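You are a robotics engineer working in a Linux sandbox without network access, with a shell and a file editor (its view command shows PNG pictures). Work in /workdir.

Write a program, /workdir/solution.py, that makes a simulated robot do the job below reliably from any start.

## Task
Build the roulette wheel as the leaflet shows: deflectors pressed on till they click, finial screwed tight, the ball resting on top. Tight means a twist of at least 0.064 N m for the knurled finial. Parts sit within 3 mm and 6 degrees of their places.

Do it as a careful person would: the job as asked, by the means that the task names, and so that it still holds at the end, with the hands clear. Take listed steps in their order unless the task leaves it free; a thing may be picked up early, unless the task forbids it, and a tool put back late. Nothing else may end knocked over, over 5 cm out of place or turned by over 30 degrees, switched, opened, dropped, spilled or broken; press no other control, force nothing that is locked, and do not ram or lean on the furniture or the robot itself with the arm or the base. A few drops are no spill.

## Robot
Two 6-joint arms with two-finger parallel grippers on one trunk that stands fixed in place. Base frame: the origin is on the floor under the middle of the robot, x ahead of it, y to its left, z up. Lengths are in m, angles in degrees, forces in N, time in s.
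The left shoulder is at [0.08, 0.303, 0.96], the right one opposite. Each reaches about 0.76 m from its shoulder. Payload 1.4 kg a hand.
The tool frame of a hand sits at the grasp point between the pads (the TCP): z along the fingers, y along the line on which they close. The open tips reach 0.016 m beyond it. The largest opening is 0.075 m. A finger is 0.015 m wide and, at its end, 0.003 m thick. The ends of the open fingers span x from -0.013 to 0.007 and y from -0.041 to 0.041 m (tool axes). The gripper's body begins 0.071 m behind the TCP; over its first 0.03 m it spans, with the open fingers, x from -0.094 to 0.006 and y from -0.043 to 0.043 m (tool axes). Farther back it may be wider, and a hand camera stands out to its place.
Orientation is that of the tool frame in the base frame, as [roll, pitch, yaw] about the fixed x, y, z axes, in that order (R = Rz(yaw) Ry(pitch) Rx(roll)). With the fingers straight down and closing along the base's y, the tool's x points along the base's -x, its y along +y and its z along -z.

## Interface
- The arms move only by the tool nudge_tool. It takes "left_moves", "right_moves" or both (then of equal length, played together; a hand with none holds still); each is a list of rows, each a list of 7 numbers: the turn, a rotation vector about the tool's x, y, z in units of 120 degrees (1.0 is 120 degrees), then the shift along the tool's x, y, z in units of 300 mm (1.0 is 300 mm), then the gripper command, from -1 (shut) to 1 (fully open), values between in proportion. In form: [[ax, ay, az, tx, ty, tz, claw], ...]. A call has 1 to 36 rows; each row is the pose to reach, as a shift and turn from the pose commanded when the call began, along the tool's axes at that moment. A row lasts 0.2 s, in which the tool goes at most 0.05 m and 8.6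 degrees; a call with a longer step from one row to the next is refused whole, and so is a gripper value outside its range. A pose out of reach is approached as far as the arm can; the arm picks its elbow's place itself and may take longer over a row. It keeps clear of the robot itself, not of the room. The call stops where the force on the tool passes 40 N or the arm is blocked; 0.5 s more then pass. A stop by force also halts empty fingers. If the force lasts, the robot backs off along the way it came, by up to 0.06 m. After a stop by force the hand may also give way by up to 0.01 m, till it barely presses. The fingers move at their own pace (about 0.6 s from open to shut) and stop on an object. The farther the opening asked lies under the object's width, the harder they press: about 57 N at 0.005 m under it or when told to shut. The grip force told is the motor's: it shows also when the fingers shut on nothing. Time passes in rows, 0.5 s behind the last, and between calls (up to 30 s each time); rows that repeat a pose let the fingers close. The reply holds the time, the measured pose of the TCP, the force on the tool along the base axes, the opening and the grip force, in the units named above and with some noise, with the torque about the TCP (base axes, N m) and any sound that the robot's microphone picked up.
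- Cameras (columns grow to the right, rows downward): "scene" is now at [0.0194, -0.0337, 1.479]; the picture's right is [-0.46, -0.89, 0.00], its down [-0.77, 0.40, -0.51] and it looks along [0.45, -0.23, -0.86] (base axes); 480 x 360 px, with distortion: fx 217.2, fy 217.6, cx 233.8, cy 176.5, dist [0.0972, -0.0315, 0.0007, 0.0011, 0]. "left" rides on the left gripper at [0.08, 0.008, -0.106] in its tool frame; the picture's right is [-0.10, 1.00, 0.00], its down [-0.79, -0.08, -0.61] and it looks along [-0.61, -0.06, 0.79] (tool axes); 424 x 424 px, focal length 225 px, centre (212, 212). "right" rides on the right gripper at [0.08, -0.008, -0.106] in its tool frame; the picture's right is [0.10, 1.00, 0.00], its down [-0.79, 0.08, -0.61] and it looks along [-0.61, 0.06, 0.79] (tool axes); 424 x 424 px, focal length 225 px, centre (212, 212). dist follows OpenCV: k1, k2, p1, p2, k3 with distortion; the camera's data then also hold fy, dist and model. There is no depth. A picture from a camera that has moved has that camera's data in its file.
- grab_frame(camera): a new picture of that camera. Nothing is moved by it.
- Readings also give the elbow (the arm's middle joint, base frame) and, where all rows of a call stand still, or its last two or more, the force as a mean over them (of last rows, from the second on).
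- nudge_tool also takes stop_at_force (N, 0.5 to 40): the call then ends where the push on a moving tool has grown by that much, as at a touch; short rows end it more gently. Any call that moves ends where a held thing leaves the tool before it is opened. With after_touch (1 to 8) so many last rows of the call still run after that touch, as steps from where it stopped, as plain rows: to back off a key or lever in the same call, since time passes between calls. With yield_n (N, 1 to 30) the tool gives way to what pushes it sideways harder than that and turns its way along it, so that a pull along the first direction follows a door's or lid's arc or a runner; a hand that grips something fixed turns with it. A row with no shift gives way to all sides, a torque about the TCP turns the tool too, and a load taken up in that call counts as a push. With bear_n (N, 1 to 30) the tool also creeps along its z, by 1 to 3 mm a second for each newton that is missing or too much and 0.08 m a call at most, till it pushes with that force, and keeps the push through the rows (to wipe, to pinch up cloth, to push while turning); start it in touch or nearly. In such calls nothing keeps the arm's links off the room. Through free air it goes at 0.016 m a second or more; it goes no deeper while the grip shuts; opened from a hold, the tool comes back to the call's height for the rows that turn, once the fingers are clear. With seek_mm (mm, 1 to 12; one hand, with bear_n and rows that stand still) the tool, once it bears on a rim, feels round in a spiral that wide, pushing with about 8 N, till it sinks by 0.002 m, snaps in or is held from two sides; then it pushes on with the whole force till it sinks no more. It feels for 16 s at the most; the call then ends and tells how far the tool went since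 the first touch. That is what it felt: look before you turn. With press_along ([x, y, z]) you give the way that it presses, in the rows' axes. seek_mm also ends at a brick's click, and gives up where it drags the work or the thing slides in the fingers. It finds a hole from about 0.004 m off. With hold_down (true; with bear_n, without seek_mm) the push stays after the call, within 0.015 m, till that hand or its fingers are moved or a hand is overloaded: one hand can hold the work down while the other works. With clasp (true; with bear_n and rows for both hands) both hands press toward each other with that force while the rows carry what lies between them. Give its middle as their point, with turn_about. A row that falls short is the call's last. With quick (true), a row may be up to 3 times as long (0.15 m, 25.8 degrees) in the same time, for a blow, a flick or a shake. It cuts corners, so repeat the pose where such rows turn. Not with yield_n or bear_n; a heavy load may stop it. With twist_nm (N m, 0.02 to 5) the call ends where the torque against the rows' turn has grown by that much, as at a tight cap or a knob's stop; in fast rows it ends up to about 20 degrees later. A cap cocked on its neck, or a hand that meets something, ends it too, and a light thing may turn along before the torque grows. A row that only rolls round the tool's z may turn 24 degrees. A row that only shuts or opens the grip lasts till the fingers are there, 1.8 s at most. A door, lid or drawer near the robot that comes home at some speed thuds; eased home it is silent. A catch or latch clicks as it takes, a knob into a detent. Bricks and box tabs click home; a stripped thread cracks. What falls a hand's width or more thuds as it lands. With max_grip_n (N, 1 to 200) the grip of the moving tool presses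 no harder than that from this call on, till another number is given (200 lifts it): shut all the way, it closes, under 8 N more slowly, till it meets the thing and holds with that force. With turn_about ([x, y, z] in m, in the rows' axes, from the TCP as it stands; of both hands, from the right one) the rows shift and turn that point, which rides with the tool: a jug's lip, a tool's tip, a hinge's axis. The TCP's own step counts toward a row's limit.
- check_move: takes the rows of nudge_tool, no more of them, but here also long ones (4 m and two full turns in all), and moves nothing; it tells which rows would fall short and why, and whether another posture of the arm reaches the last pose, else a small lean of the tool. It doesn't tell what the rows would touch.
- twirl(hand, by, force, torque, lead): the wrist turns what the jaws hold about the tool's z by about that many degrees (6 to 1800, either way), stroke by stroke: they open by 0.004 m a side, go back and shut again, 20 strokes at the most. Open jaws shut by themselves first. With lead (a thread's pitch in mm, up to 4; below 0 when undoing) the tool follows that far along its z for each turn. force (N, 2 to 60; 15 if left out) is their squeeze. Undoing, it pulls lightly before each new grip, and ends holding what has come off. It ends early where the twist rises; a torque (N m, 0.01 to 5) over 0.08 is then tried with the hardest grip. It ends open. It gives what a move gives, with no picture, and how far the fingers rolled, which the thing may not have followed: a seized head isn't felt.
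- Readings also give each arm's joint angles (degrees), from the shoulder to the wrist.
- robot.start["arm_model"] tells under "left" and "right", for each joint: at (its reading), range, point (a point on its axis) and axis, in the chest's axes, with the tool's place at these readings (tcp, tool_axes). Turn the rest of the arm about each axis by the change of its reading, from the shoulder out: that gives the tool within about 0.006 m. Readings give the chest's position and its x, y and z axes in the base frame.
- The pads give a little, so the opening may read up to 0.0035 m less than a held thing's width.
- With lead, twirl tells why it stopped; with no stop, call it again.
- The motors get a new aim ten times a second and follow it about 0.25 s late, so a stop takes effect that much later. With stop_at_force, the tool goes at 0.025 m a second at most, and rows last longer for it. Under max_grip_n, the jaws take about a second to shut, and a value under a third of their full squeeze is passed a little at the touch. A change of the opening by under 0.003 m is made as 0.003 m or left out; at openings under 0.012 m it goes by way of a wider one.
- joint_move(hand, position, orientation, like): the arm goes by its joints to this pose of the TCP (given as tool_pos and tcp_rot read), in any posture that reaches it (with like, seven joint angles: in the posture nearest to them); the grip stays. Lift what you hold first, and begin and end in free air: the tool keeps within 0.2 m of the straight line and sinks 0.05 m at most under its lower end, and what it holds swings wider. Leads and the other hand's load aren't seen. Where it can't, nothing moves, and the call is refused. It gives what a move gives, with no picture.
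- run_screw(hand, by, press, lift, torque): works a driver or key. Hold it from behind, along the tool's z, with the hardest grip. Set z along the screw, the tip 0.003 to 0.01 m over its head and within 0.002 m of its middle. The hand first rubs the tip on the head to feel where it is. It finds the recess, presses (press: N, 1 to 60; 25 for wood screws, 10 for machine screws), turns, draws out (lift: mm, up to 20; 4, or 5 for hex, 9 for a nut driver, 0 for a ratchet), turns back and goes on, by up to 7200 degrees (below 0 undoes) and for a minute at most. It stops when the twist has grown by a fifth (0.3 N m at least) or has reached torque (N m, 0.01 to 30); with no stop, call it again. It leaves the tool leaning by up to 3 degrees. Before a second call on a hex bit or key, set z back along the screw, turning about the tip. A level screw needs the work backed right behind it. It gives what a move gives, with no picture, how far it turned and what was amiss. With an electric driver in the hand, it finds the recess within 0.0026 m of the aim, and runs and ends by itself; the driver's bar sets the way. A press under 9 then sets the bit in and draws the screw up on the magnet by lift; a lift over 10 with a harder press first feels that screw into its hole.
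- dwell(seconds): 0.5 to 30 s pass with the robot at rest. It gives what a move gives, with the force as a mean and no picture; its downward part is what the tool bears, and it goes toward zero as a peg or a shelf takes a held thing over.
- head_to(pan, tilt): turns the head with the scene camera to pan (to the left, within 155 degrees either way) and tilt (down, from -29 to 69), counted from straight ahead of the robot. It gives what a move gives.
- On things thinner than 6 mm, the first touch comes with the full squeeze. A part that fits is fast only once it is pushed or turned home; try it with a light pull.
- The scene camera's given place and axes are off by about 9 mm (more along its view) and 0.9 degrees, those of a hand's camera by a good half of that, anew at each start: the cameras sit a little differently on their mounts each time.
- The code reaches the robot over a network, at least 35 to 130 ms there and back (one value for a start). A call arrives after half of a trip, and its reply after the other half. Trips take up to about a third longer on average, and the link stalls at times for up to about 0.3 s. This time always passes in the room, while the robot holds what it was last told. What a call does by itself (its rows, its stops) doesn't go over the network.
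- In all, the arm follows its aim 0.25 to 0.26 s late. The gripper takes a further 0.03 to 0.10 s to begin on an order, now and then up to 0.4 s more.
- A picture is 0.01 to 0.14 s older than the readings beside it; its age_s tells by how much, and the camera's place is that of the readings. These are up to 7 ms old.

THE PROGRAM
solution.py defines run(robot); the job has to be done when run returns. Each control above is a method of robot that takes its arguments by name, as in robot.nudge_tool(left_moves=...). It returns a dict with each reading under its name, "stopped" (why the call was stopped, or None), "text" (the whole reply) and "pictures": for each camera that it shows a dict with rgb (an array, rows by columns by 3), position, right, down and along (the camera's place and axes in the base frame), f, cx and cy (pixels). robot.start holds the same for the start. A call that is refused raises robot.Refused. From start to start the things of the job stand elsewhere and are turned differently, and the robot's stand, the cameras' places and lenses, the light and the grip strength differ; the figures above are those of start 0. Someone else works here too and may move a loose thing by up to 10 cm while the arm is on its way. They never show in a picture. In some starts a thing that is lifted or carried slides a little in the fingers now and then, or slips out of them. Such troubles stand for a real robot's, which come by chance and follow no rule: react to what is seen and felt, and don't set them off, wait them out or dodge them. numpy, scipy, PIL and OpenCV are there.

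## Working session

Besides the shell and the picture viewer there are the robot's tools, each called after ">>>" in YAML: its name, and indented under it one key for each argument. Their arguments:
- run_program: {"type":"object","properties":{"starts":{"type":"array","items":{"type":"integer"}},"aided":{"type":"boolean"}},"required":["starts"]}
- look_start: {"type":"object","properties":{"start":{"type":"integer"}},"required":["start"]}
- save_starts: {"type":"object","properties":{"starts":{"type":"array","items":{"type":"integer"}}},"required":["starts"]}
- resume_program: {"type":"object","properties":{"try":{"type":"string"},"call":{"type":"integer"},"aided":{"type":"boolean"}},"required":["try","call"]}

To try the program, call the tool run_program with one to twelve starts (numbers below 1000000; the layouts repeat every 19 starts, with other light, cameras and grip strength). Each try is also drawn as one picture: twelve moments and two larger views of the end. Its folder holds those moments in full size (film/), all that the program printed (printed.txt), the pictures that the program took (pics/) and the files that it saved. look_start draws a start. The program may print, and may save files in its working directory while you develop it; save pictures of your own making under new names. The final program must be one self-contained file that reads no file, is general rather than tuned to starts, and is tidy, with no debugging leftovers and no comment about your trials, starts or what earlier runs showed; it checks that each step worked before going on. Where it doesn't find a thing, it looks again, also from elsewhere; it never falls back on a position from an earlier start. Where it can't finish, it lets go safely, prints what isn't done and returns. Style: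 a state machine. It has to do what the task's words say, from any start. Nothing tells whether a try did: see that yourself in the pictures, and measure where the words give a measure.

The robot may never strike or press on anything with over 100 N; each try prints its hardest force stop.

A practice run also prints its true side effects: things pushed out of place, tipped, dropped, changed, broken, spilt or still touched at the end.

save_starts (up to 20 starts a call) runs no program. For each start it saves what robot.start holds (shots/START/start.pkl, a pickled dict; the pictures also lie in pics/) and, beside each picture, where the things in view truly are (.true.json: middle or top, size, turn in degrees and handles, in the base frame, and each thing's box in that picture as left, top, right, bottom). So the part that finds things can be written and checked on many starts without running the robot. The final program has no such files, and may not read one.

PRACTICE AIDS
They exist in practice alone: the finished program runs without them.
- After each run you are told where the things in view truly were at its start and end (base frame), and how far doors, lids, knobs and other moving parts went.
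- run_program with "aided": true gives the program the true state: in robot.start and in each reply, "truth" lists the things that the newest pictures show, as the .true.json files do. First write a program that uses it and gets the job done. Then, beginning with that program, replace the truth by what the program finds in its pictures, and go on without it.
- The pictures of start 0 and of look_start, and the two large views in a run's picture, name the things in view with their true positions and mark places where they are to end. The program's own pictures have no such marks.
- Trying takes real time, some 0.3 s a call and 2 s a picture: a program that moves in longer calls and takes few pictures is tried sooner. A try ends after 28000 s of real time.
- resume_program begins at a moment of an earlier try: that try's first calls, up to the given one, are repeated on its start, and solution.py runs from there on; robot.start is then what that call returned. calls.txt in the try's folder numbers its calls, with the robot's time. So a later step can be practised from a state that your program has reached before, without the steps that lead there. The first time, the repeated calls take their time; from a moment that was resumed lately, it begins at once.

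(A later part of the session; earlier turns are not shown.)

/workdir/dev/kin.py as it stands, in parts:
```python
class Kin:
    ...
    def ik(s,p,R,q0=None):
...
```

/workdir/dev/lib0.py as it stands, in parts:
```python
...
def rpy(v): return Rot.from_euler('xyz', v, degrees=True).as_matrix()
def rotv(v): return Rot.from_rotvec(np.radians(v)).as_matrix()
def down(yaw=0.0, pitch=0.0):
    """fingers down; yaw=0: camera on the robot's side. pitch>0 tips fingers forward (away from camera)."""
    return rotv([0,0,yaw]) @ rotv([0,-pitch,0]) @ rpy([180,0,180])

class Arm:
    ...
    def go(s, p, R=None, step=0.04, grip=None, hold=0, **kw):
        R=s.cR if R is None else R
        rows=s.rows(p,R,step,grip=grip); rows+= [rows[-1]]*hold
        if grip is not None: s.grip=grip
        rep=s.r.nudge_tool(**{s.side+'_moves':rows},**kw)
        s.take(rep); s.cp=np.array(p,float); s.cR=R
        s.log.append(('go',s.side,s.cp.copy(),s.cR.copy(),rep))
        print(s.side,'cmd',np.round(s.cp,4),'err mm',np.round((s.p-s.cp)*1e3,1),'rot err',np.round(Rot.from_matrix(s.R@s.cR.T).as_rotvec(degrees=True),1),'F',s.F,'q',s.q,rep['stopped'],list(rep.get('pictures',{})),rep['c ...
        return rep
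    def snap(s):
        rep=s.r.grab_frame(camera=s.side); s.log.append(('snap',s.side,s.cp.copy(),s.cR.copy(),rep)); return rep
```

View /workdir/pics/z.png

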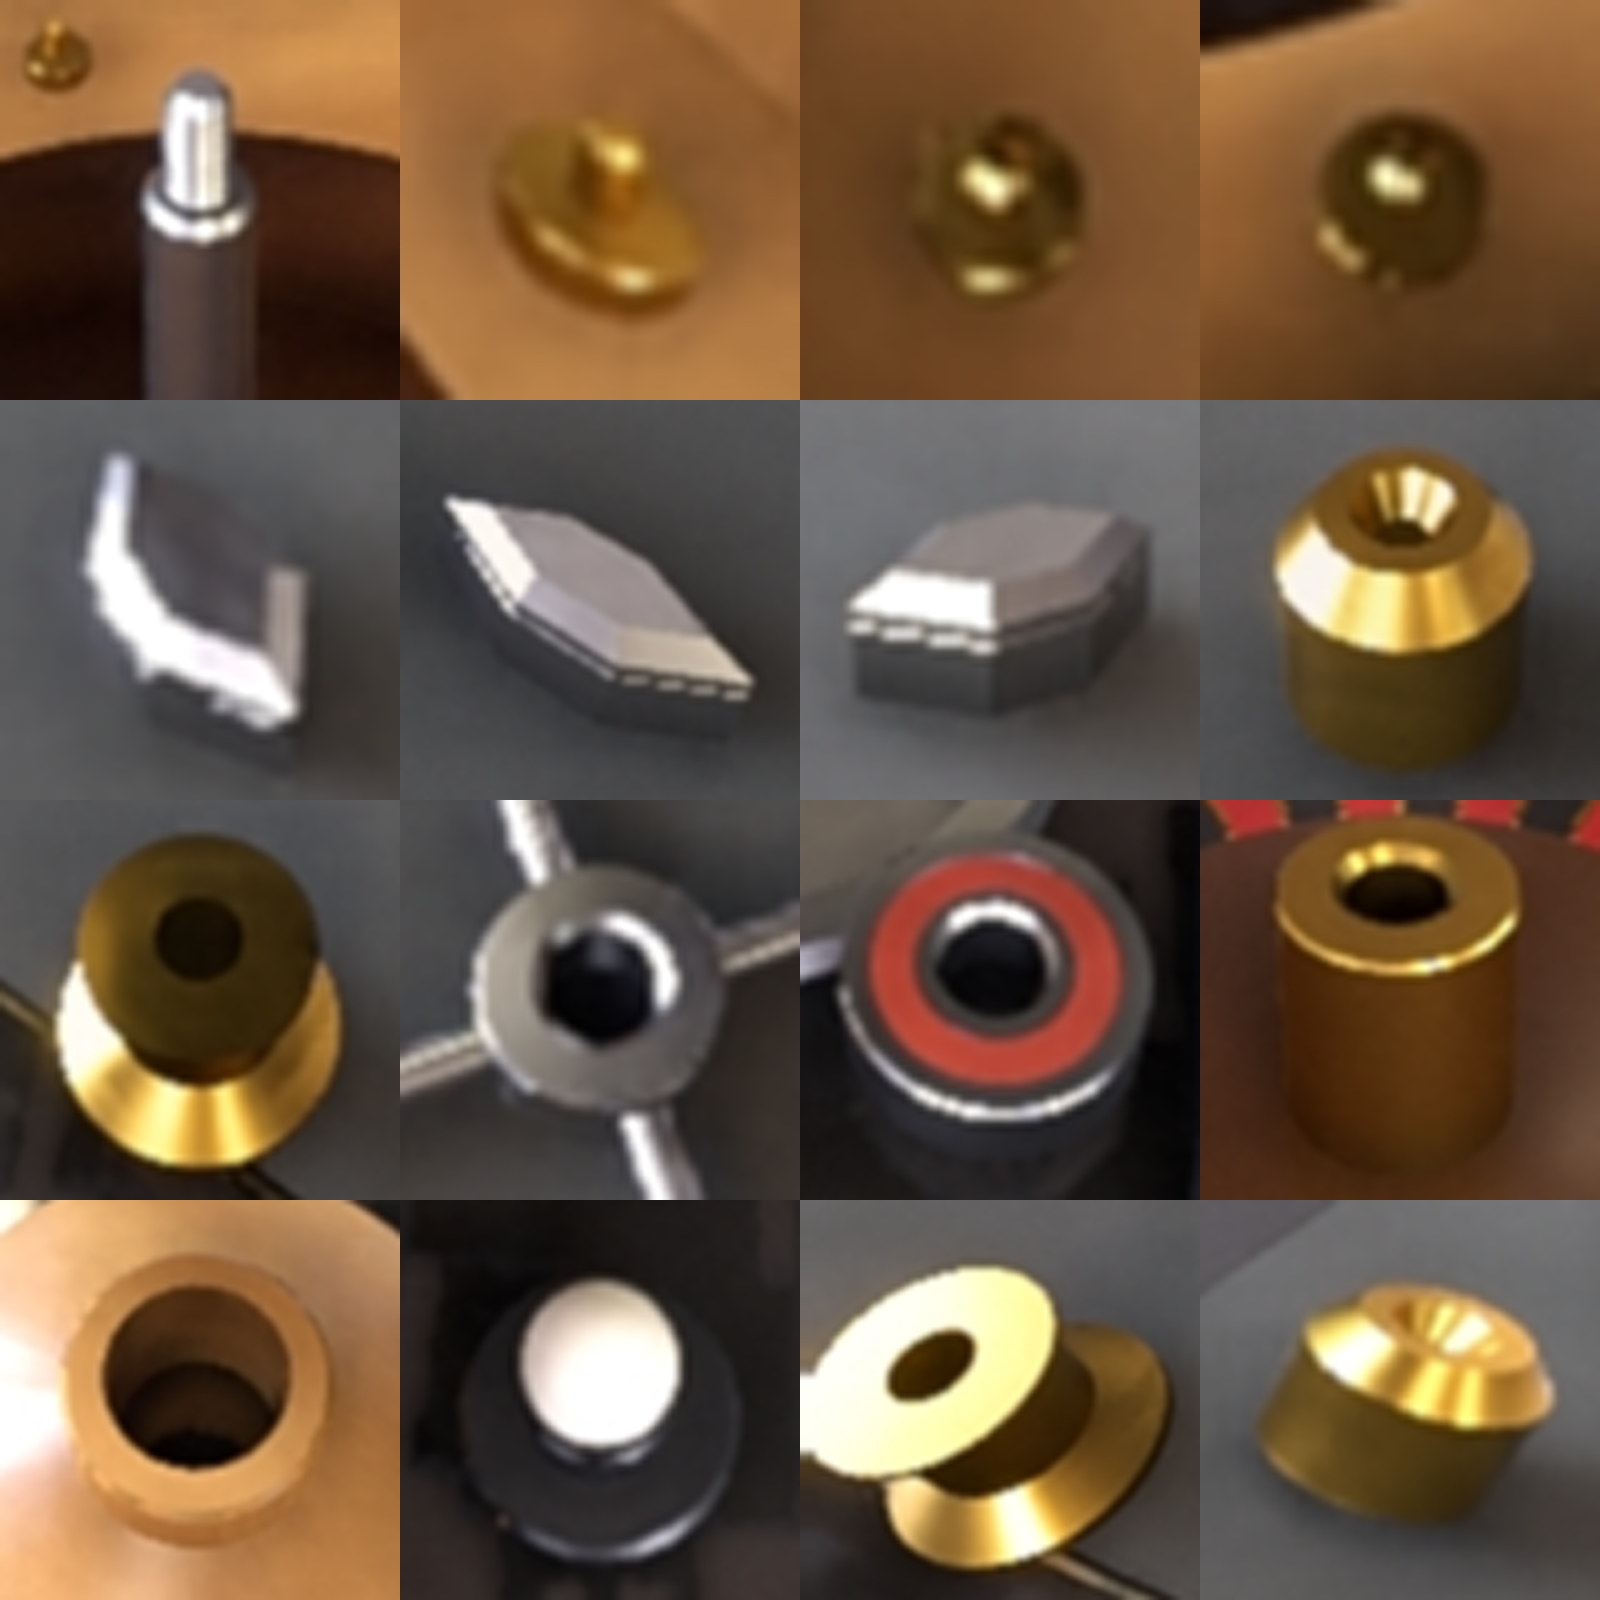

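View /workdir/pics/z2.png

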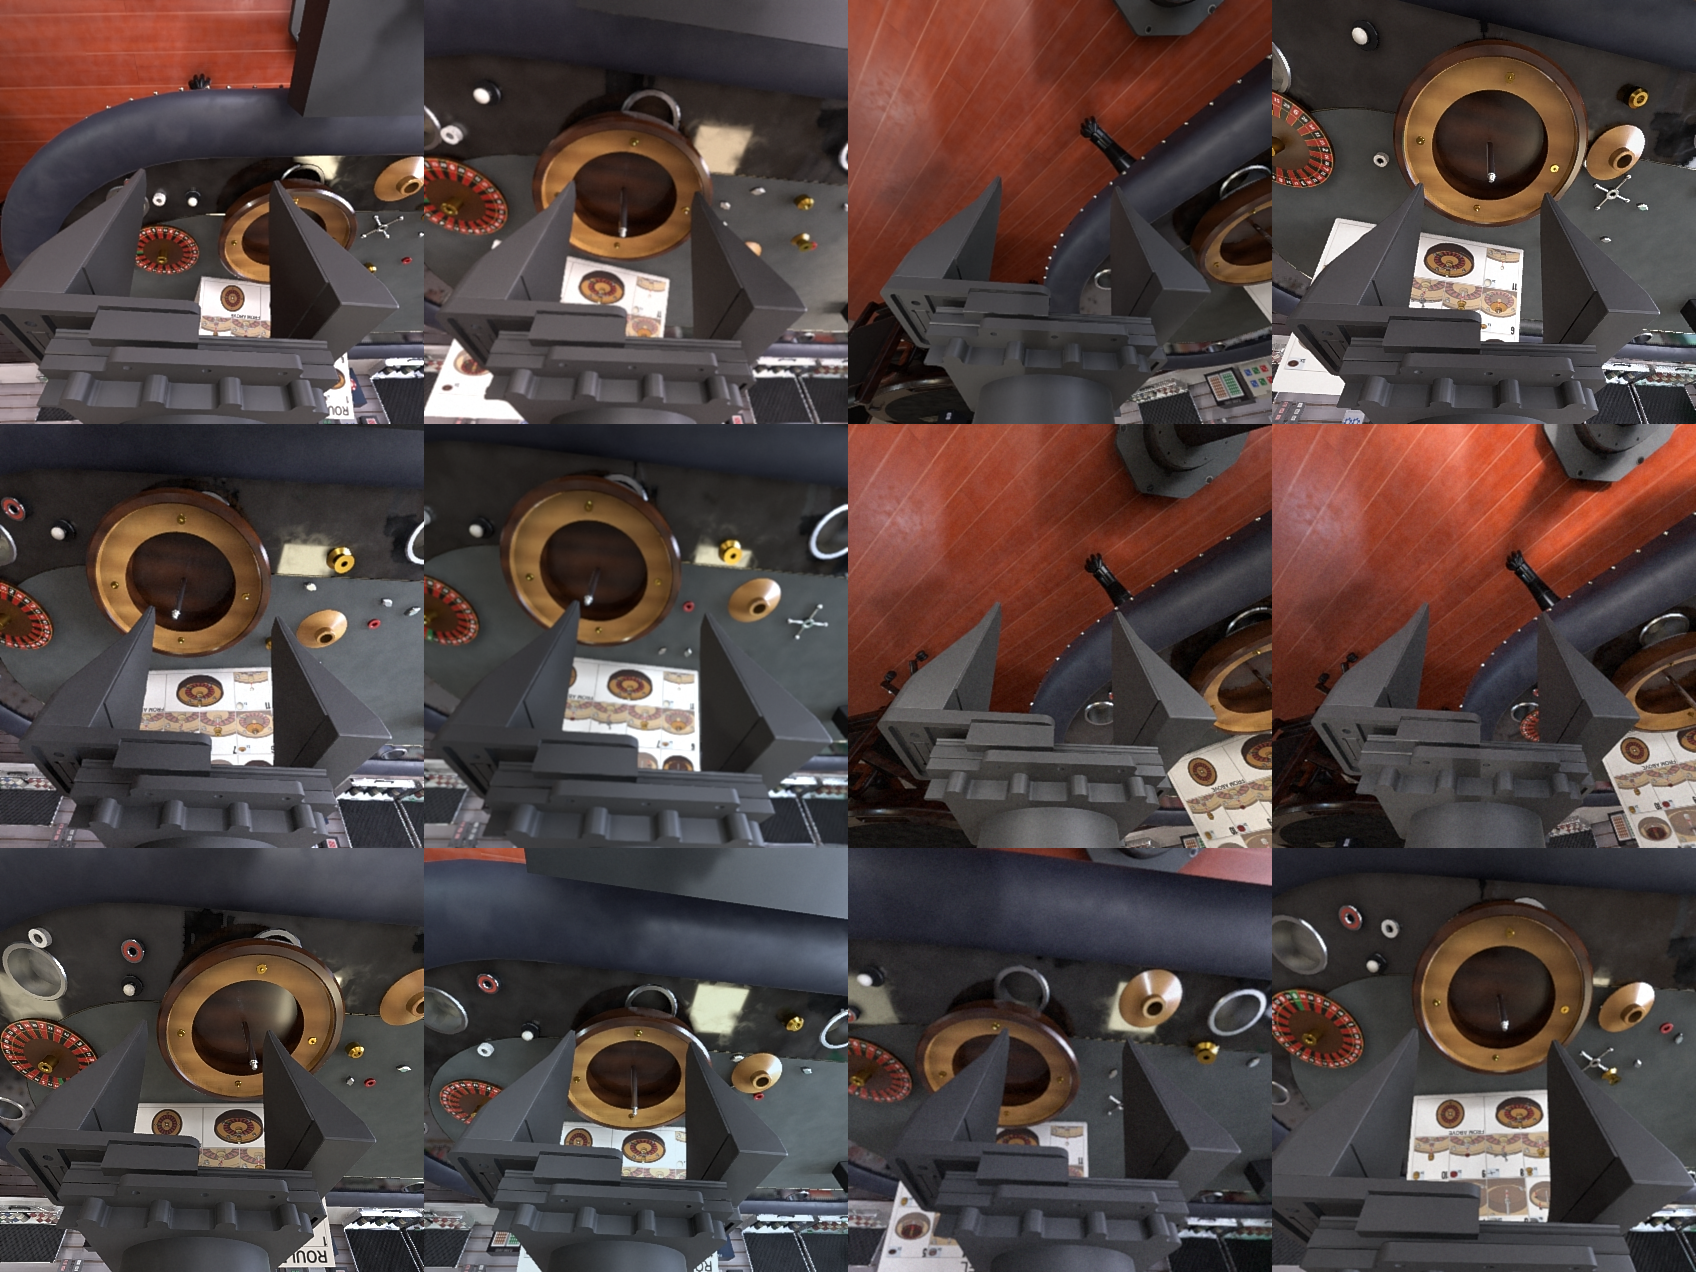

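```bash
cd /workdir/dev && cat > t2.py <<'EOF'
exec(open('lib0.py').read())
for i in range(19):
    s=pickle.load(open(f'../shots/{i}/start.pkl','rb'))
    o=[]
    for a in ('right','left'):
        c=s['pictures'][a]; R=rpy(s[a+'_tcp_rot']); p=np.array(s[a+'_tool_pos'])
        o.append('%s %s %s f%.1f c%.0f,%.0f %s'%(np.round(R.T@(c['position']-p)*1e3,1),np.round(R.T@c['along'],3),np.round(R.T@c['right'],3),c['f'],c['cx'],c['cy'],c.get('dist')))
    c=s['pictures']['scene']
    print(i,' | '.join(o),c['f'],c['position'])
EOF
python3 t2.py; cat ../runs/006_start0/pics/006_right.json; ls ../runs/006_start0/pics | head -20; python3 - <<'EOF'
import pickle
log=pickle.load(open('/workdir/runs/006_start0/log.pkl','rb'))
print(log[0][4].keys()); 
r=[l for l in log if l[0]=='snap'][0][4]; print(r.keys()); print(r['truth'] if len(str(r['truth']))<3000 else str(r['truth'])[:1500])
EOF
```

```text
0 [  79.3   -8.5 -106. ] [-0.611  0.058  0.79 ] [0.096 0.995 0.001] f225.1 c212,212 None | [  80.4    8.7 -105.8] [-0.61  -0.061  0.79 ] [-0.098  0.995  0.001] f225.1 c212,212 None 217.2 [ 0.0194 -0.0337  1.479 ]
1 [  79.5   -6.4 -106.4] [-0.609  0.061  0.791] [ 0.098  0.995 -0.001] f225.1 c212,212 None | [  78.9    6.4 -105.4] [-0.61  -0.059  0.79 ] [-0.097  0.995 -0.001] f225.1 c212,212 None 213.4 [ 0.0247 -0.0467  1.4916]
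2 [  80.5   -7.6 -106.3] [-0.611  0.061  0.79 ] [ 0.098  0.995 -0.001] f225.1 c212,212 None | [  78.2    8.6 -105.8] [-0.61  -0.059  0.79 ] [-0.097  0.995 -0.001] f225.1 c212,212 None 183.2 [0.0262 0.0111 1.4785]
3 [  79.2   -9.2 -106.8] [-0.609  0.06   0.791] [ 0.098  0.995 -0.001] f225.1 c212,212 None | [  80.8    8.9 -105.7] [-0.61 -0.06  0.79] [-0.098  0.995  0.   ] f225.1 c212,212 None 209.3 [ 0.0147 -0.0549  1.4882]
4 [  80.7   -8.6 -106.6] [-0.609  0.06   0.791] [0.099 0.995 0.001] f225.1 c212,212 None | [  79.1    9.2 -105.5] [-0.609 -0.06   0.791] [-0.097  0.995  0.   ] f225.1 c212,212 None 202.2 [ 0.0224 -0.0377  1.4837]
5 [  80.2   -8.9 -106.3] [-0.61  0.06  0.79] [ 0.097  0.995 -0.001] f225.1 c212,212 None | [  79.8    8.9 -105.5] [-0.61 -0.06  0.79] [-0.098  0.995 -0.001] f225.1 c212,212 None 220.1 [ 0.0123 -0.0345  1.4738]
6 [  80.7   -7.3 -106.6] [-0.608  0.061  0.791] [ 0.098  0.995 -0.001] f225.1 c212,212 None | [  78.3    8.7 -105.3] [-0.609 -0.059  0.791] [-0.097  0.995 -0.   ] f225.1 c212,212 None 226.4 [0.0339 0.0089 1.4864]
7 [  80.    -9.2 -106.4] [-0.609  0.06   0.791] [ 0.098  0.995 -0.   ] f225.1 c212,212 None | [  80.1    9.6 -105.6] [-0.609 -0.059  0.791] [-0.097  0.995 -0.001] f225.1 c212,212 None 190.1 [0.029  0.0091 1.4809]
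8 [  79.1   -8.6 -106.5] [-0.609  0.06   0.791] [0.099 0.995 0.001] f225.1 c212,212 None | [  80.7    8.2 -105.8] [-0.61  -0.061  0.79 ] [-0.097  0.995  0.002] f225.1 c212,212 None 184.0 [ 0.0254 -0.0343  1.4849]
9 [  80.2   -6.6 -106.6] [-0.609  0.06   0.791] [0.098 0.995 0.001] f225.1 c212,212 None | [  78.1    7.5 -105.9] [-0.609 -0.06   0.791] [-0.097  0.995  0.   ] f225.1 c212,212 None 206.7 [ 0.0188 -0.0194  1.4737]
10 [  80.4   -7.6 -106.8] [-0.61  0.06  0.79] [ 0.097  0.995 -0.   ] f225.1 c212,212 None | [  78.7    7.9 -105.9] [-0.611 -0.059  0.79 ] [-0.098  0.995 -0.001] f225.1 c212,212 None 187.0 [ 0.0186 -0.0336  1.4783]
11 [  80.4   -7.2 -106.6] [-0.609  0.059  0.791] [ 0.096  0.995 -0.   ] f225.1 c212,212 None | [  78.1    7.7 -105.4] [-0.609 -0.06   0.791] [-0.099  0.995 -0.001] f225.1 c212,212 None 216.5 [ 0.0212 -0.026   1.4776]
12 [  79.5   -6.3 -106.5] [-0.608  0.06   0.792] [ 0.097  0.995 -0.001] f225.1 c212,212 None | [  78.8    6.6 -105.6] [-0.608 -0.06   0.792] [-0.098  0.995  0.   ] f225.1 c212,212 None 197.7 [ 0.0259 -0.0388  1.4878]
13 [  80.4   -9.2 -106.4] [-0.61  0.06  0.79] [0.098 0.995 0.   ] f225.1 c212,212 None | [  79.8    9.1 -105.4] [-0.61 -0.06  0.79] [-0.097  0.995  0.   ] f225.1 c212,212 None 212.9 [ 3.150e-02 -3.000e-04  1.483e+00]
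14 [  78.9   -6.6 -106.6] [-0.608  0.058  0.792] [0.097 0.995 0.002] f225.1 c212,212 None | [  79.7    6.8 -105.9] [-0.609 -0.06   0.791] [-0.097  0.995  0.001] f225.1 c212,212 None 193.4 [ 0.0256 -0.0388  1.4874]
15 [  79.2   -8.7 -106.2] [-0.609  0.059  0.791] [0.096 0.995 0.   ] f225.1 c212,212 None | [  80.5    8.3 -105.7] [-0.608 -0.06   0.791] [-0.099  0.995  0.   ] f225.1 c212,212 None 214.3 [ 1.200e-03 -4.550e-02  1.472e+00]
16 [  77.9   -7.7 -106.3] [-0.61   0.059  0.79 ] [0.097 0.995 0.001] f225.1 c212,212 None | [  81.     6.9 -105.8] [-0.608 -0.061  0.791] [-0.098  0.995  0.001] f225.1 c212,212 None 220.6 [ 0.0226 -0.0411  1.4858]
17 [  79.    -7.  -106.3] [-0.61  0.06  0.79] [ 0.097  0.995 -0.001] f225.1 c212,212 None | [  79.7    6.5 -105.7] [-0.609 -0.058  0.791] [-0.096  0.995 -0.002] f225.1 c212,212 None 182.6 [ 0.0186 -0.0364  1.4795]
18 [  80.1   -6.6 -106.4] [-0.609  0.061  0.791] [0.1   0.995 0.001] f225.1 c212,212 None | [  78.3    7.  -105.6] [-0.608 -0.058  0.791] [-0.096  0.995 -0.   ] f225.1 c212,212 None 227.5 [ 0.0197 -0.0353  1.48  ]
{"position": [0.2948, -0.5869, 0.8655], "right": [0.6897, 0.7238, -0.0191], "down": [0.493, -0.4502, 0.7444], "along": [0.5302, -0.5228, -0.6674], "f": 225.1, "cx": 212.0, "cy": 212.0, "age_s": 0.029}000_left.json
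000_left.png
000_right.json
000_right.png
000_scene.json
000_scene.png
006_right.json
006_right.png
011_right.json
011_right.png
015_right.json
015_right.png
020_right.json
020_right.png
025_right.json
025_right.png
030_right.json
030_right.png
035_right.json
035_right.png
dict_keys(['stopped', 'text', 'clock', 'left_tool_pos', 'left_tcp_rot', 'left_force', 'left_ft_torque', 'left_gripper_width', 'left_gripper_force', 'left_joint angles', 'left_elbow', 'right_tool_pos', 'right_tcp_rot', 'right_force', 'right_ft_torque', 'right_gripper_width', 'right_gripper_force', 'right_joint angles', 'right_elbow', "right joints allow a turn about the tool's z of", 'chest position', 'chest axes', 'head pan, tilt', 'truth', 'pictures'])
dict_keys(['stopped', 'text', 'taken', 'truth', 'pictures'])
[{'name': 'roulette bowl', 'centre': [0.434, -0.383, 0.797], 'size': [0.278, 0.278, 0.124], 'yaw': -90.0, 'tilt': 0, 'foot_top_z': [0.735, 0.859]}, {'name': 'white spacer', 'centre': [0.35, -0.636, 0.741], 'size': [0.022, 0.022, 0.012], 'yaw': 166.0, 'tilt': 0, 'foot_top_z': [0.735, 0.747]}, {'name': 'ball bearing', 'centre': [0.315, -0.682, 0.74], 'size': [0.03, 0.03, 0.01], 'yaw': -172.0, 'tilt': 0, 'foot_top_z': [0.735, 0.745]}, {'name': 'numbered wheel', 'centre': [0.505, -0.65, 0.752], 'size': [0.17, 0.17, 0.034], 'yaw': -94.0, 'tilt': 0, 'foot_top_z': [0.735, 0.769]}, {'name': 'wooden cone', 'centre': [0.319, -0.162, 0.749], 'size': [0.098, 0.098, 0.028], 'yaw': -94.0, 'tilt': 0, 'foot_top_z': [0.735, 0.763]}, {'name': 'brass turret', 'centre': [0.41, -0.05, 0.747], 'size': [0.036, 0.036, 0.025], 'yaw': 104.0, 'tilt': 0, 'foot_top_z': [0.735, 0.76]}, {'name': 'cross handle', 'centre': [0.44, -0.15, 0.74], 'size': [0.071, 0.071, 0.011], 'yaw': 177.0, 'tilt': 0, 'foot_top_z': [0.735, 0.746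]}, {'name': 'red collar', 'centre': [0.562, -0.026, 0.738], 'size': [0.02, 0.02, 0.007], 'yaw': -53.0, 'tilt': 0, 'foot_top_z': [0.735, 0.742]}, {'name': 'roulette ball', 'centre': [0.35, -0.57, 0.753], 'size': [0.016, 0.016, 0.016], 'yaw': -119.0, 'tilt': 0, 'foot_top_z': [0.745, 0.761]}, {'name': 'knurled finial', 'centre': [0.581, -0.119, 0.747], 'size': [0.026, 0.026, 0.024], 'yaw': -111.0, 'tilt': 0, 'foot_top_z': [0.735, 0.759]}, {'name': 'diamond deflector', 'centre': [0.468, -0.038, 0.74], 'size': [0.025, 0.012, 0.01], 'yaw': 63.0, 'tilt': 0, 'foot_top_z': [0.735, 0.746]}, {'name': 'diamond deflector', 'centre': [0.504, 0.044, 0.74], 'size': [0.025, 0.012, 0.01], 'yaw': 151.0, 'tilt': 0, 'foot_top_z': [0.735, 0.746]}, {'name': 'ball stand', 'centre': [0.35, -0.57, 0.741], 'size': [0.032, 0.032, 0.012], 'yaw': -119.0, 'tilt': 0, 'foot_top_z': [0.735, 0.747]}, {'name': 'brown chip carrier', 'centre': [0.556, 0.67, 0.87], 'size': [0.166, 0.11, 0.271], 'yaw': -60.0, 'tilt': 0, 'foot_top_z': [0.735, 1.006], 'handles': [[0.556, 0.67, 1.0]]}]
```

```bash
cd /workdir/dev && cat > e4.py <<'EOF'
def run(robot):
    log=[]
    A=Arm(robot,'right',log); L=Arm(robot,'left',log)
    A.go([0.33,-0.16,0.95],down(0))
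    L.go([0.33,0.25,1.03],down(-45,20))
    L.go([0.33,0.06,1.03],down(-90,35),hold=1); L.snap()
    A.go([0.33,-0.08,0.95],down(0),hold=1); L.snap(); robot.grab_frame(camera='scene')
    A.go([0.33,-0.08,0.95],down(0),grip=-1,hold=3); L.snap(); A.snap()
    L.go([0.33,0.0,1.0],down(-90,35),hold=1); L.snap()
    L.go([0.33,0.06,1.03],down(-90,35),hold=1)
    A.go([0.33,-0.16,0.95],down(-80),hold=1); L.snap(); A.snap()
    A.go([0.33,-0.16,0.95],down(-80),grip=0,hold=3); L.snap();A.snap()
    A.go([0.33,-0.14,0.95],down(90),hold=1); L.snap()
    A.go([0.33,-0.14,0.95],down(90),grip=-1,hold=3); L.snap()
    pickle.dump(log,open('log.pkl','wb'))
EOF
cat lib0.py kin.py e4.py > ../solution.py
```

```text
(no output)
```

>>> run_program:
  starts: [1]
  aided: true

```text
start 1: the program ran to its end; ended at 24 s after 23 calls; force stops 0; side effects: none; picture: runs/007_start1/film.png
truly, at the start (base frame, m): roulette bowl middle [0.393, -0.383, 0.797], turned -93.0 degrees; white spacer middle [0.325, -0.644, 0.741], turned -124.0 degrees; numbered wheel middle [0.45, -0.681, 0.752], turned -89.0 degrees; wooden cone middle [0.556, -0.096, 0.755], turned 133.0 degrees; brass turret middle [0.492, 0.017, 0.747], turned -102.0 degrees; cross handle middle [0.532, -0.16, 0.741], turned -102.0 degrees; red collar middle [0.507, 0.053, 0.738], turned 150.0 degrees; roulette ball middle [0.262, -0.577, 0.753], turned -104.0 degrees; knurled finial middle [0.385, -0.049, 0.747], turned -178.0 degrees; diamond deflector middle [0.459, -0.181, 0.74], turned -84.0 degrees; diamond deflector middle [0.411, -0.189, 0.74], turned -124.0 degrees; diamond deflector middle [0.393, 0.051, 0.74], turned 53.0 degrees; diamond deflector middle [0.374, -0.143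, 0.74], turned 102.0 degrees; ball stand middle [0.262, -0.577, 0.741], turned -104.0 degrees; price card middle [0.528, 0.625, 0.96], turned -62.0 degrees; brown chip carrier middle [0.506, 0.67, 0.87], turned -60.0 degrees
truly, at the end (base frame, m): roulette bowl middle [0.393, -0.383, 0.797], turned -93.0 degrees; numbered wheel middle [0.45, -0.681, 0.752], turned -89.0 degrees; wooden cone middle [0.556, -0.096, 0.755], turned 133.0 degrees; brass turret middle [0.492, 0.017, 0.747], turned -102.0 degrees; cross handle middle [0.532, -0.16, 0.741], turned -102.0 degrees; red collar middle [0.507, 0.053, 0.738], turned 150.0 degrees; knurled finial middle [0.385, -0.049, 0.747], turned -178.0 degrees; diamond deflector middle [0.459, -0.181, 0.74], turned -84.0 degrees; diamond deflector middle [0.411, -0.189, 0.74], turned -124.0 degrees; diamond deflector middle [0.393, 0.051, 0.74], turned 53.0 degrees; diamond deflector middle [0.374, -0.143, 0.74], turned 102.0 degrees
right cmd [ 0.33 -0.16  0.95] err mm [-1.7 -1.3 -0.5] rot err [ 0.5  0.2 -0. ] F [-0.9 -0.7 -2. ] q [23.7 15.5  0.  93.8 70.6 89.4 23.6] None [] 1.8
left cmd [0.33 0.25 1.03] err mm [-1.1  1.7 -2.4] rot err [0.3 0.7 0.8] F [-1.4  0.7 -2.4] q [  8.4  -5.5   0.   98.4  71.4  78.6 -34.2] None [] 3.8
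left cmd [0.33 0.06 1.03] err mm [-1.7  2.5 -0.3] rot err [0.4 0.1 0.7] F [-0.4  1.9 -0.1] q [ 33.8   5.6   0.   89.5  63.6  62.1 -50.1] None [] 6.0
right cmd [ 0.33 -0.08  0.95] err mm [-3.7 -0.5  1.8] rot err [0.4 0.1 0.2] F [-1.4 -1.   0.1] q [35.1 24.   0.  81.9 73.9 89.6 34.9] None [] 7.2
right cmd [ 0.33 -0.08  0.95] err mm [-2.2 -0.2  0.8] rot err [ 0.1 -0.1  0.1] F [ 0.9  0.7 -0.7] q [35.2 24.3  0.  81.6 74.  90.  35.1] None [] 9.2
left cmd [0.33 0.   1.  ] err mm [-0.9 19.1  9.1] rot err [0.1 0.2 0.1] F [0.1 0.7 0. ] q [ 39.5  10.3   0.   89.2  56.6  63.7 -44.7] None [] 10.4
left cmd [0.33 0.06 1.03] err mm [-0.5 16.2  4.3] rot err [0.5 0.2 0.3] F [0.1 0.1 0. ] q [ 31.6   5.    0.   89.   66.2  61.2 -52.8] None [] 11.7
right cmd [ 0.33 -0.16  0.95] err mm [-0.8  1.7 -0.4] rot err [-0.2  0.4  0.4] F [-0.3  0.2  0.1] q [ 19.6   5.6   0.  105.7  69.1  90.   99.2] None [] 14.7
right cmd [ 0.33 -0.16  0.95] err mm [-0.7  0.3 -0.8] rot err [0.  0.3 0.1] F [0.7 0.1 0.3] q [ 19.3   5.4   0.  106.1  68.8  89.9  99.2] None [] 16.5
right cmd [ 0.33 -0.14  0.95] err mm [ 0.1 -0.3 -0.7] rot err [ 0.   0.3 -0.3] F [2.6 1.1 0.1] q [ 36.9  15.1   0.   94.4  70.8  89.8 -52.7] None [] 22.1
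right cmd [ 0.33 -0.14  0.95] err mm [-0.4 -0.8 -0.4] rot err [ 0.1  0.3 -0.2] F [ 0.6  0.4 -0.5] q [ 36.9  14.8   0.   94.7  70.7  89.8 -52.9] None [] 24.1
```

```bash
cd /workdir && python3 -c "
import cv2,numpy as np,glob
fs=sorted(glob.glob('runs/007_start1/pics/*_left.png'))[1:]+sorted(glob.glob('runs/007_start1/pics/*_right.png'))
print(fs)
ims=[cv2.rotate(cv2.imread(f),cv2.ROTATE_180) for f in fs]
ims=[(255*(i/255.)**0.7).astype(np.uint8) for i in ims]
cv2.imwrite('pics/z.png',np.vstack([np.hstack(ims[k*4:k*4+4]) for k in range(3)]))
"
```

```text
['runs/007_start1/pics/005_left.png', 'runs/007_start1/pics/007_left.png', 'runs/007_start1/pics/010_left.png', 'runs/007_start1/pics/013_left.png', 'runs/007_start1/pics/017_left.png', 'runs/007_start1/pics/020_left.png', 'runs/007_start1/pics/024_left.png', 'runs/007_start1/pics/026_left.png', 'runs/007_start1/pics/000_right.png', 'runs/007_start1/pics/011_right.png', 'runs/007_start1/pics/018_right.png', 'runs/007_start1/pics/021_right.png']
```

View /workdir/pics/z.png

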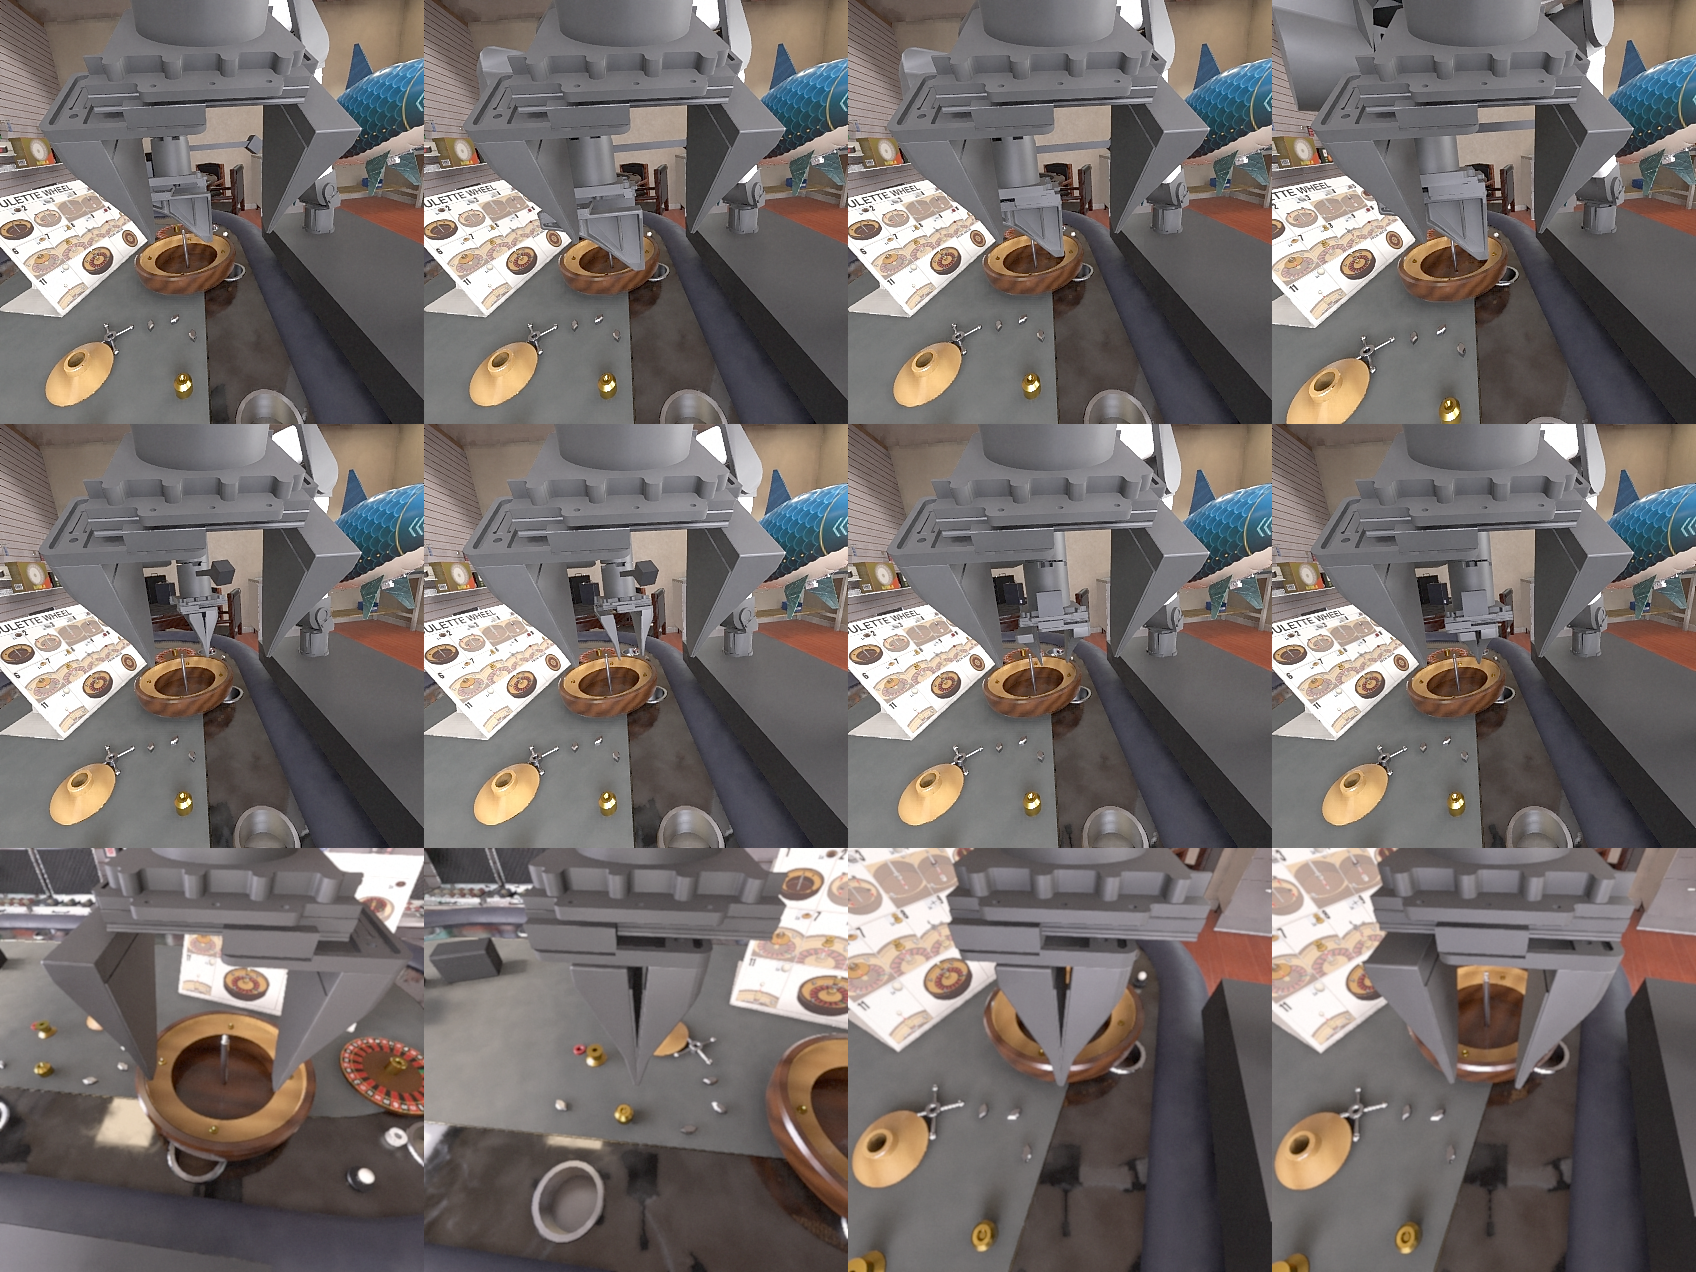

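```bash
cd /workdir && python3 -c "
import cv2,numpy as np,glob
fs=sorted(glob.glob('runs/007_start1/pics/*_left.png'))[1:]+sorted(glob.glob('runs/007_start1/pics/*_right.png'))
ims=[cv2.rotate(cv2.imread(f),cv2.ROTATE_180) for f in fs]
ims=[(255*(i/255.)**0.7).astype(np.uint8) for i in ims]
def z(i,x,y,w=70): 
    c=cv2.getRectSubPix(ims[i],(w,w),(x,y))
    return cv2.resize(c,(560,560),interpolation=cv2.INTER_CUBIC)
L=[z(0,200,185,140),z(1,200,200,160),z(3,200,200,160),z(4,205,185,110),z(10,212,180,140),z(11,212,180,140)]
cv2.imwrite('pics/z.png',np.vstack([np.hstack(L[k*3:k*3+3]) for k in range(2)]))
"
```

```text
(no output)
```

View /workdir/pics/z.png

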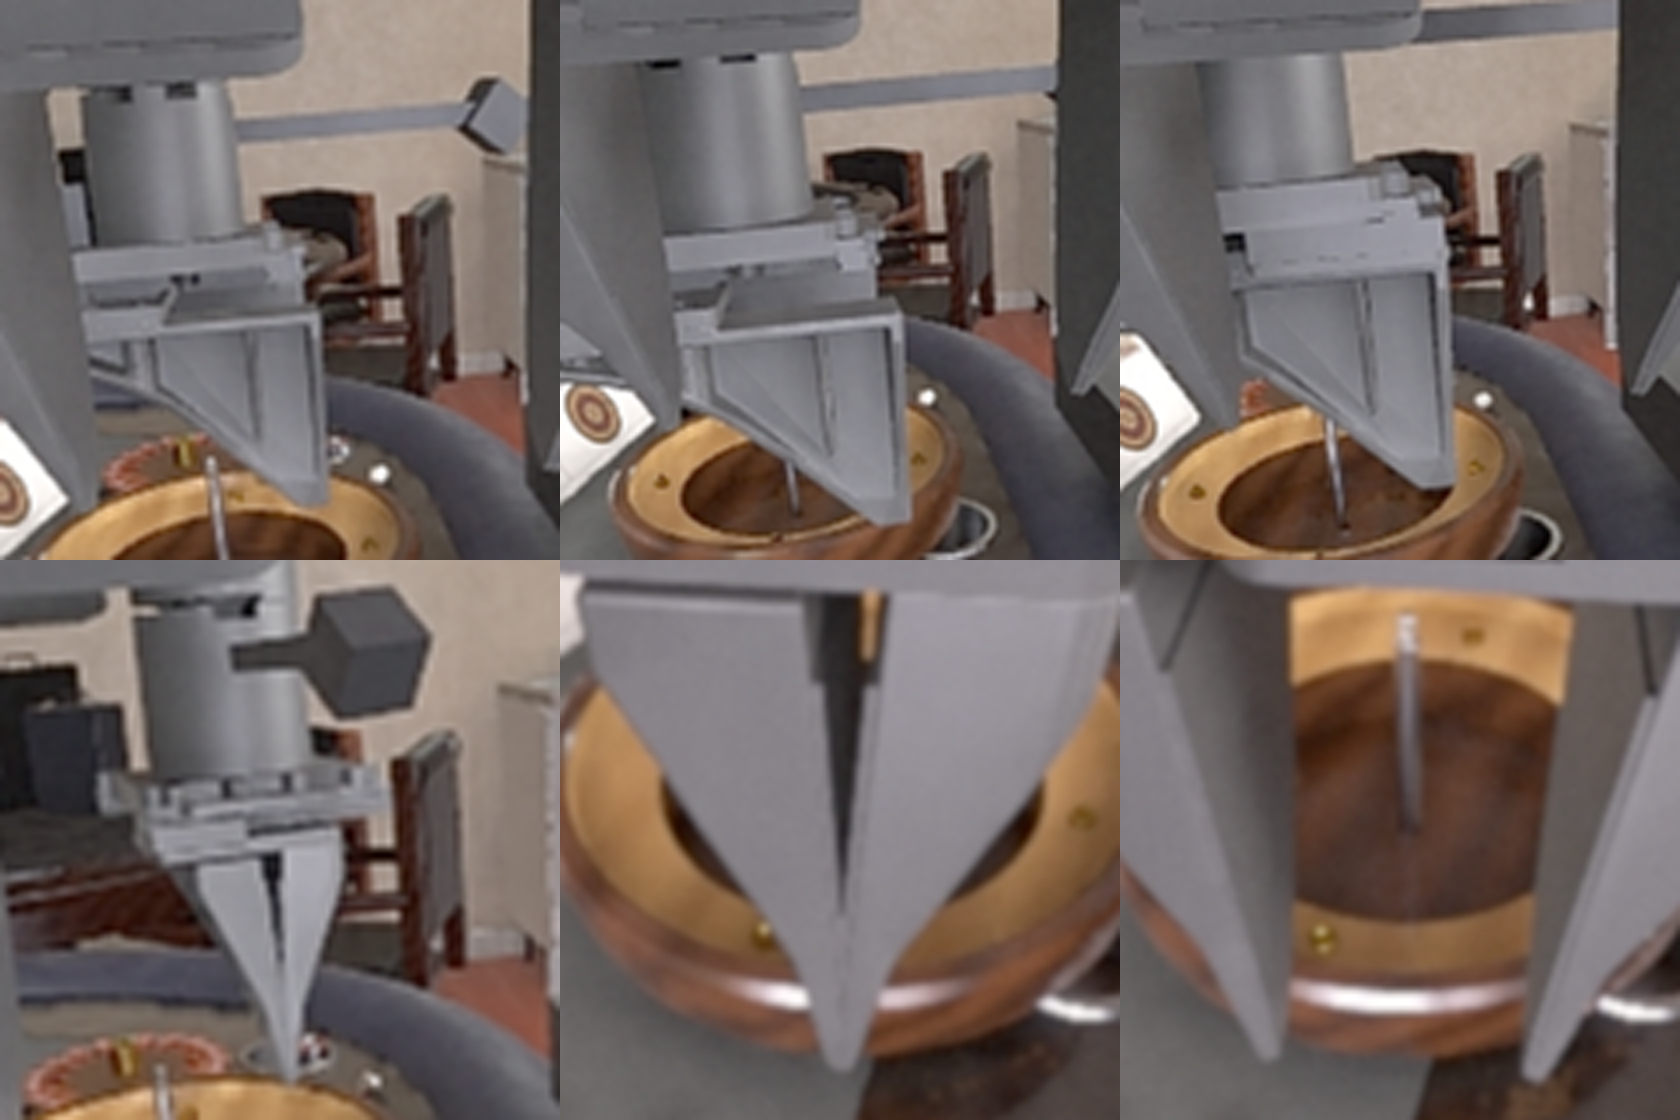

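```bash
cd /workdir/dev && cat > e5.py <<'EOF'
def run(robot):
    log=[]
    rng=np.random.default_rng(int(abs(robot.start['right_tool_pos'][0])*1e4))
    b=[t for t in robot.start['truth'] if t['name']=='roulette bowl'][0]
    B=np.array(b['centre']); by=math.radians(b['yaw']); ey=np.array([-math.sin(by),math.cos(by),0])
    sides=['right'] if B[1]<-0.2 else ['right','left']
    arms={a:Arm(robot,a,log) for a in ('left','right')}
    for side in sides:
        A=arms[side]; K=Kin(robot.start['arm_model'][side]); sg=1 if side=='left' else -1
        O=arms['left' if side=='right' else 'right']
        O.go([0.22,-sg*0.52,1.0],down(-sg*30))
        n=0
        while n<(44 if len(sides)==1 else 26):
            p=B+np.r_[rng.uniform(-0.28,0.28,2),0]; p[2]=rng.uniform(0.89,1.0)
            if (p-B)@ey>0.10 or p[0]<0.25: continue
            yaw=rng.uniform(-110,110)+math.degrees(math.atan2(p[1]-sg*0.3,p[0]-0.06)); R=down(yaw,rng.uniform(-15,40))@rotv([rng.uniform(-15,15),0,0])
            q,e=K.ik(p,R)
            if e>2e-4 or q[2]<0.3 or abs(q[3])>1.5 or abs(q[5])>2.0: continue
            c=p+R@[0.08,0,-0.106]
            if c[0]<0.2: continue
            d=R.T@(B-c); zc=d@[-0.61,0,0.79]
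            u=d[1]/zc*225; v=d@[-0.79,0,-0.61]/zc*225
            if zc<0.05 or abs(u)>120 or v>10 or v<-170: continue
            ok=True
            for f in np.linspace(0,1,6)[1:-1]:
                Ri=A.cR@Rot.from_rotvec(f*Rot.from_matrix(A.cR.T@R).as_rotvec()).as_matrix()
                qi,e=K.ik(A.cp+f*(p-A.cp),Ri); ok&=e<2e-4 and qi[2]>0.25
            if not ok or Rot.from_matrix(A.cR.T@R).magnitude()>2.2: continue
            A.go(p,R,hold=3,grip=float(rng.choice([1,1,0.4,-0.3,-1]))); A.snap(); n+=1
            if np.linalg.norm(A.p-A.cp)>0.012: A.cp=A.p.copy(); A.cR=A.R.copy()
        A.go([0.3,sg*0.35,1.0],down(0))
    pickle.dump((robot.start,log),open('log.pkl','wb'))
EOF
sed -i "s/^        print(s.side,'cmd'/        if rep['stopped'] or np.linalg.norm(s.p-s.cp)>0.012: print(s.side,'cmd'/" lib0.py
cat lib0.py kin.py e5.py > ../solution.py
```

```text
(no output)
```

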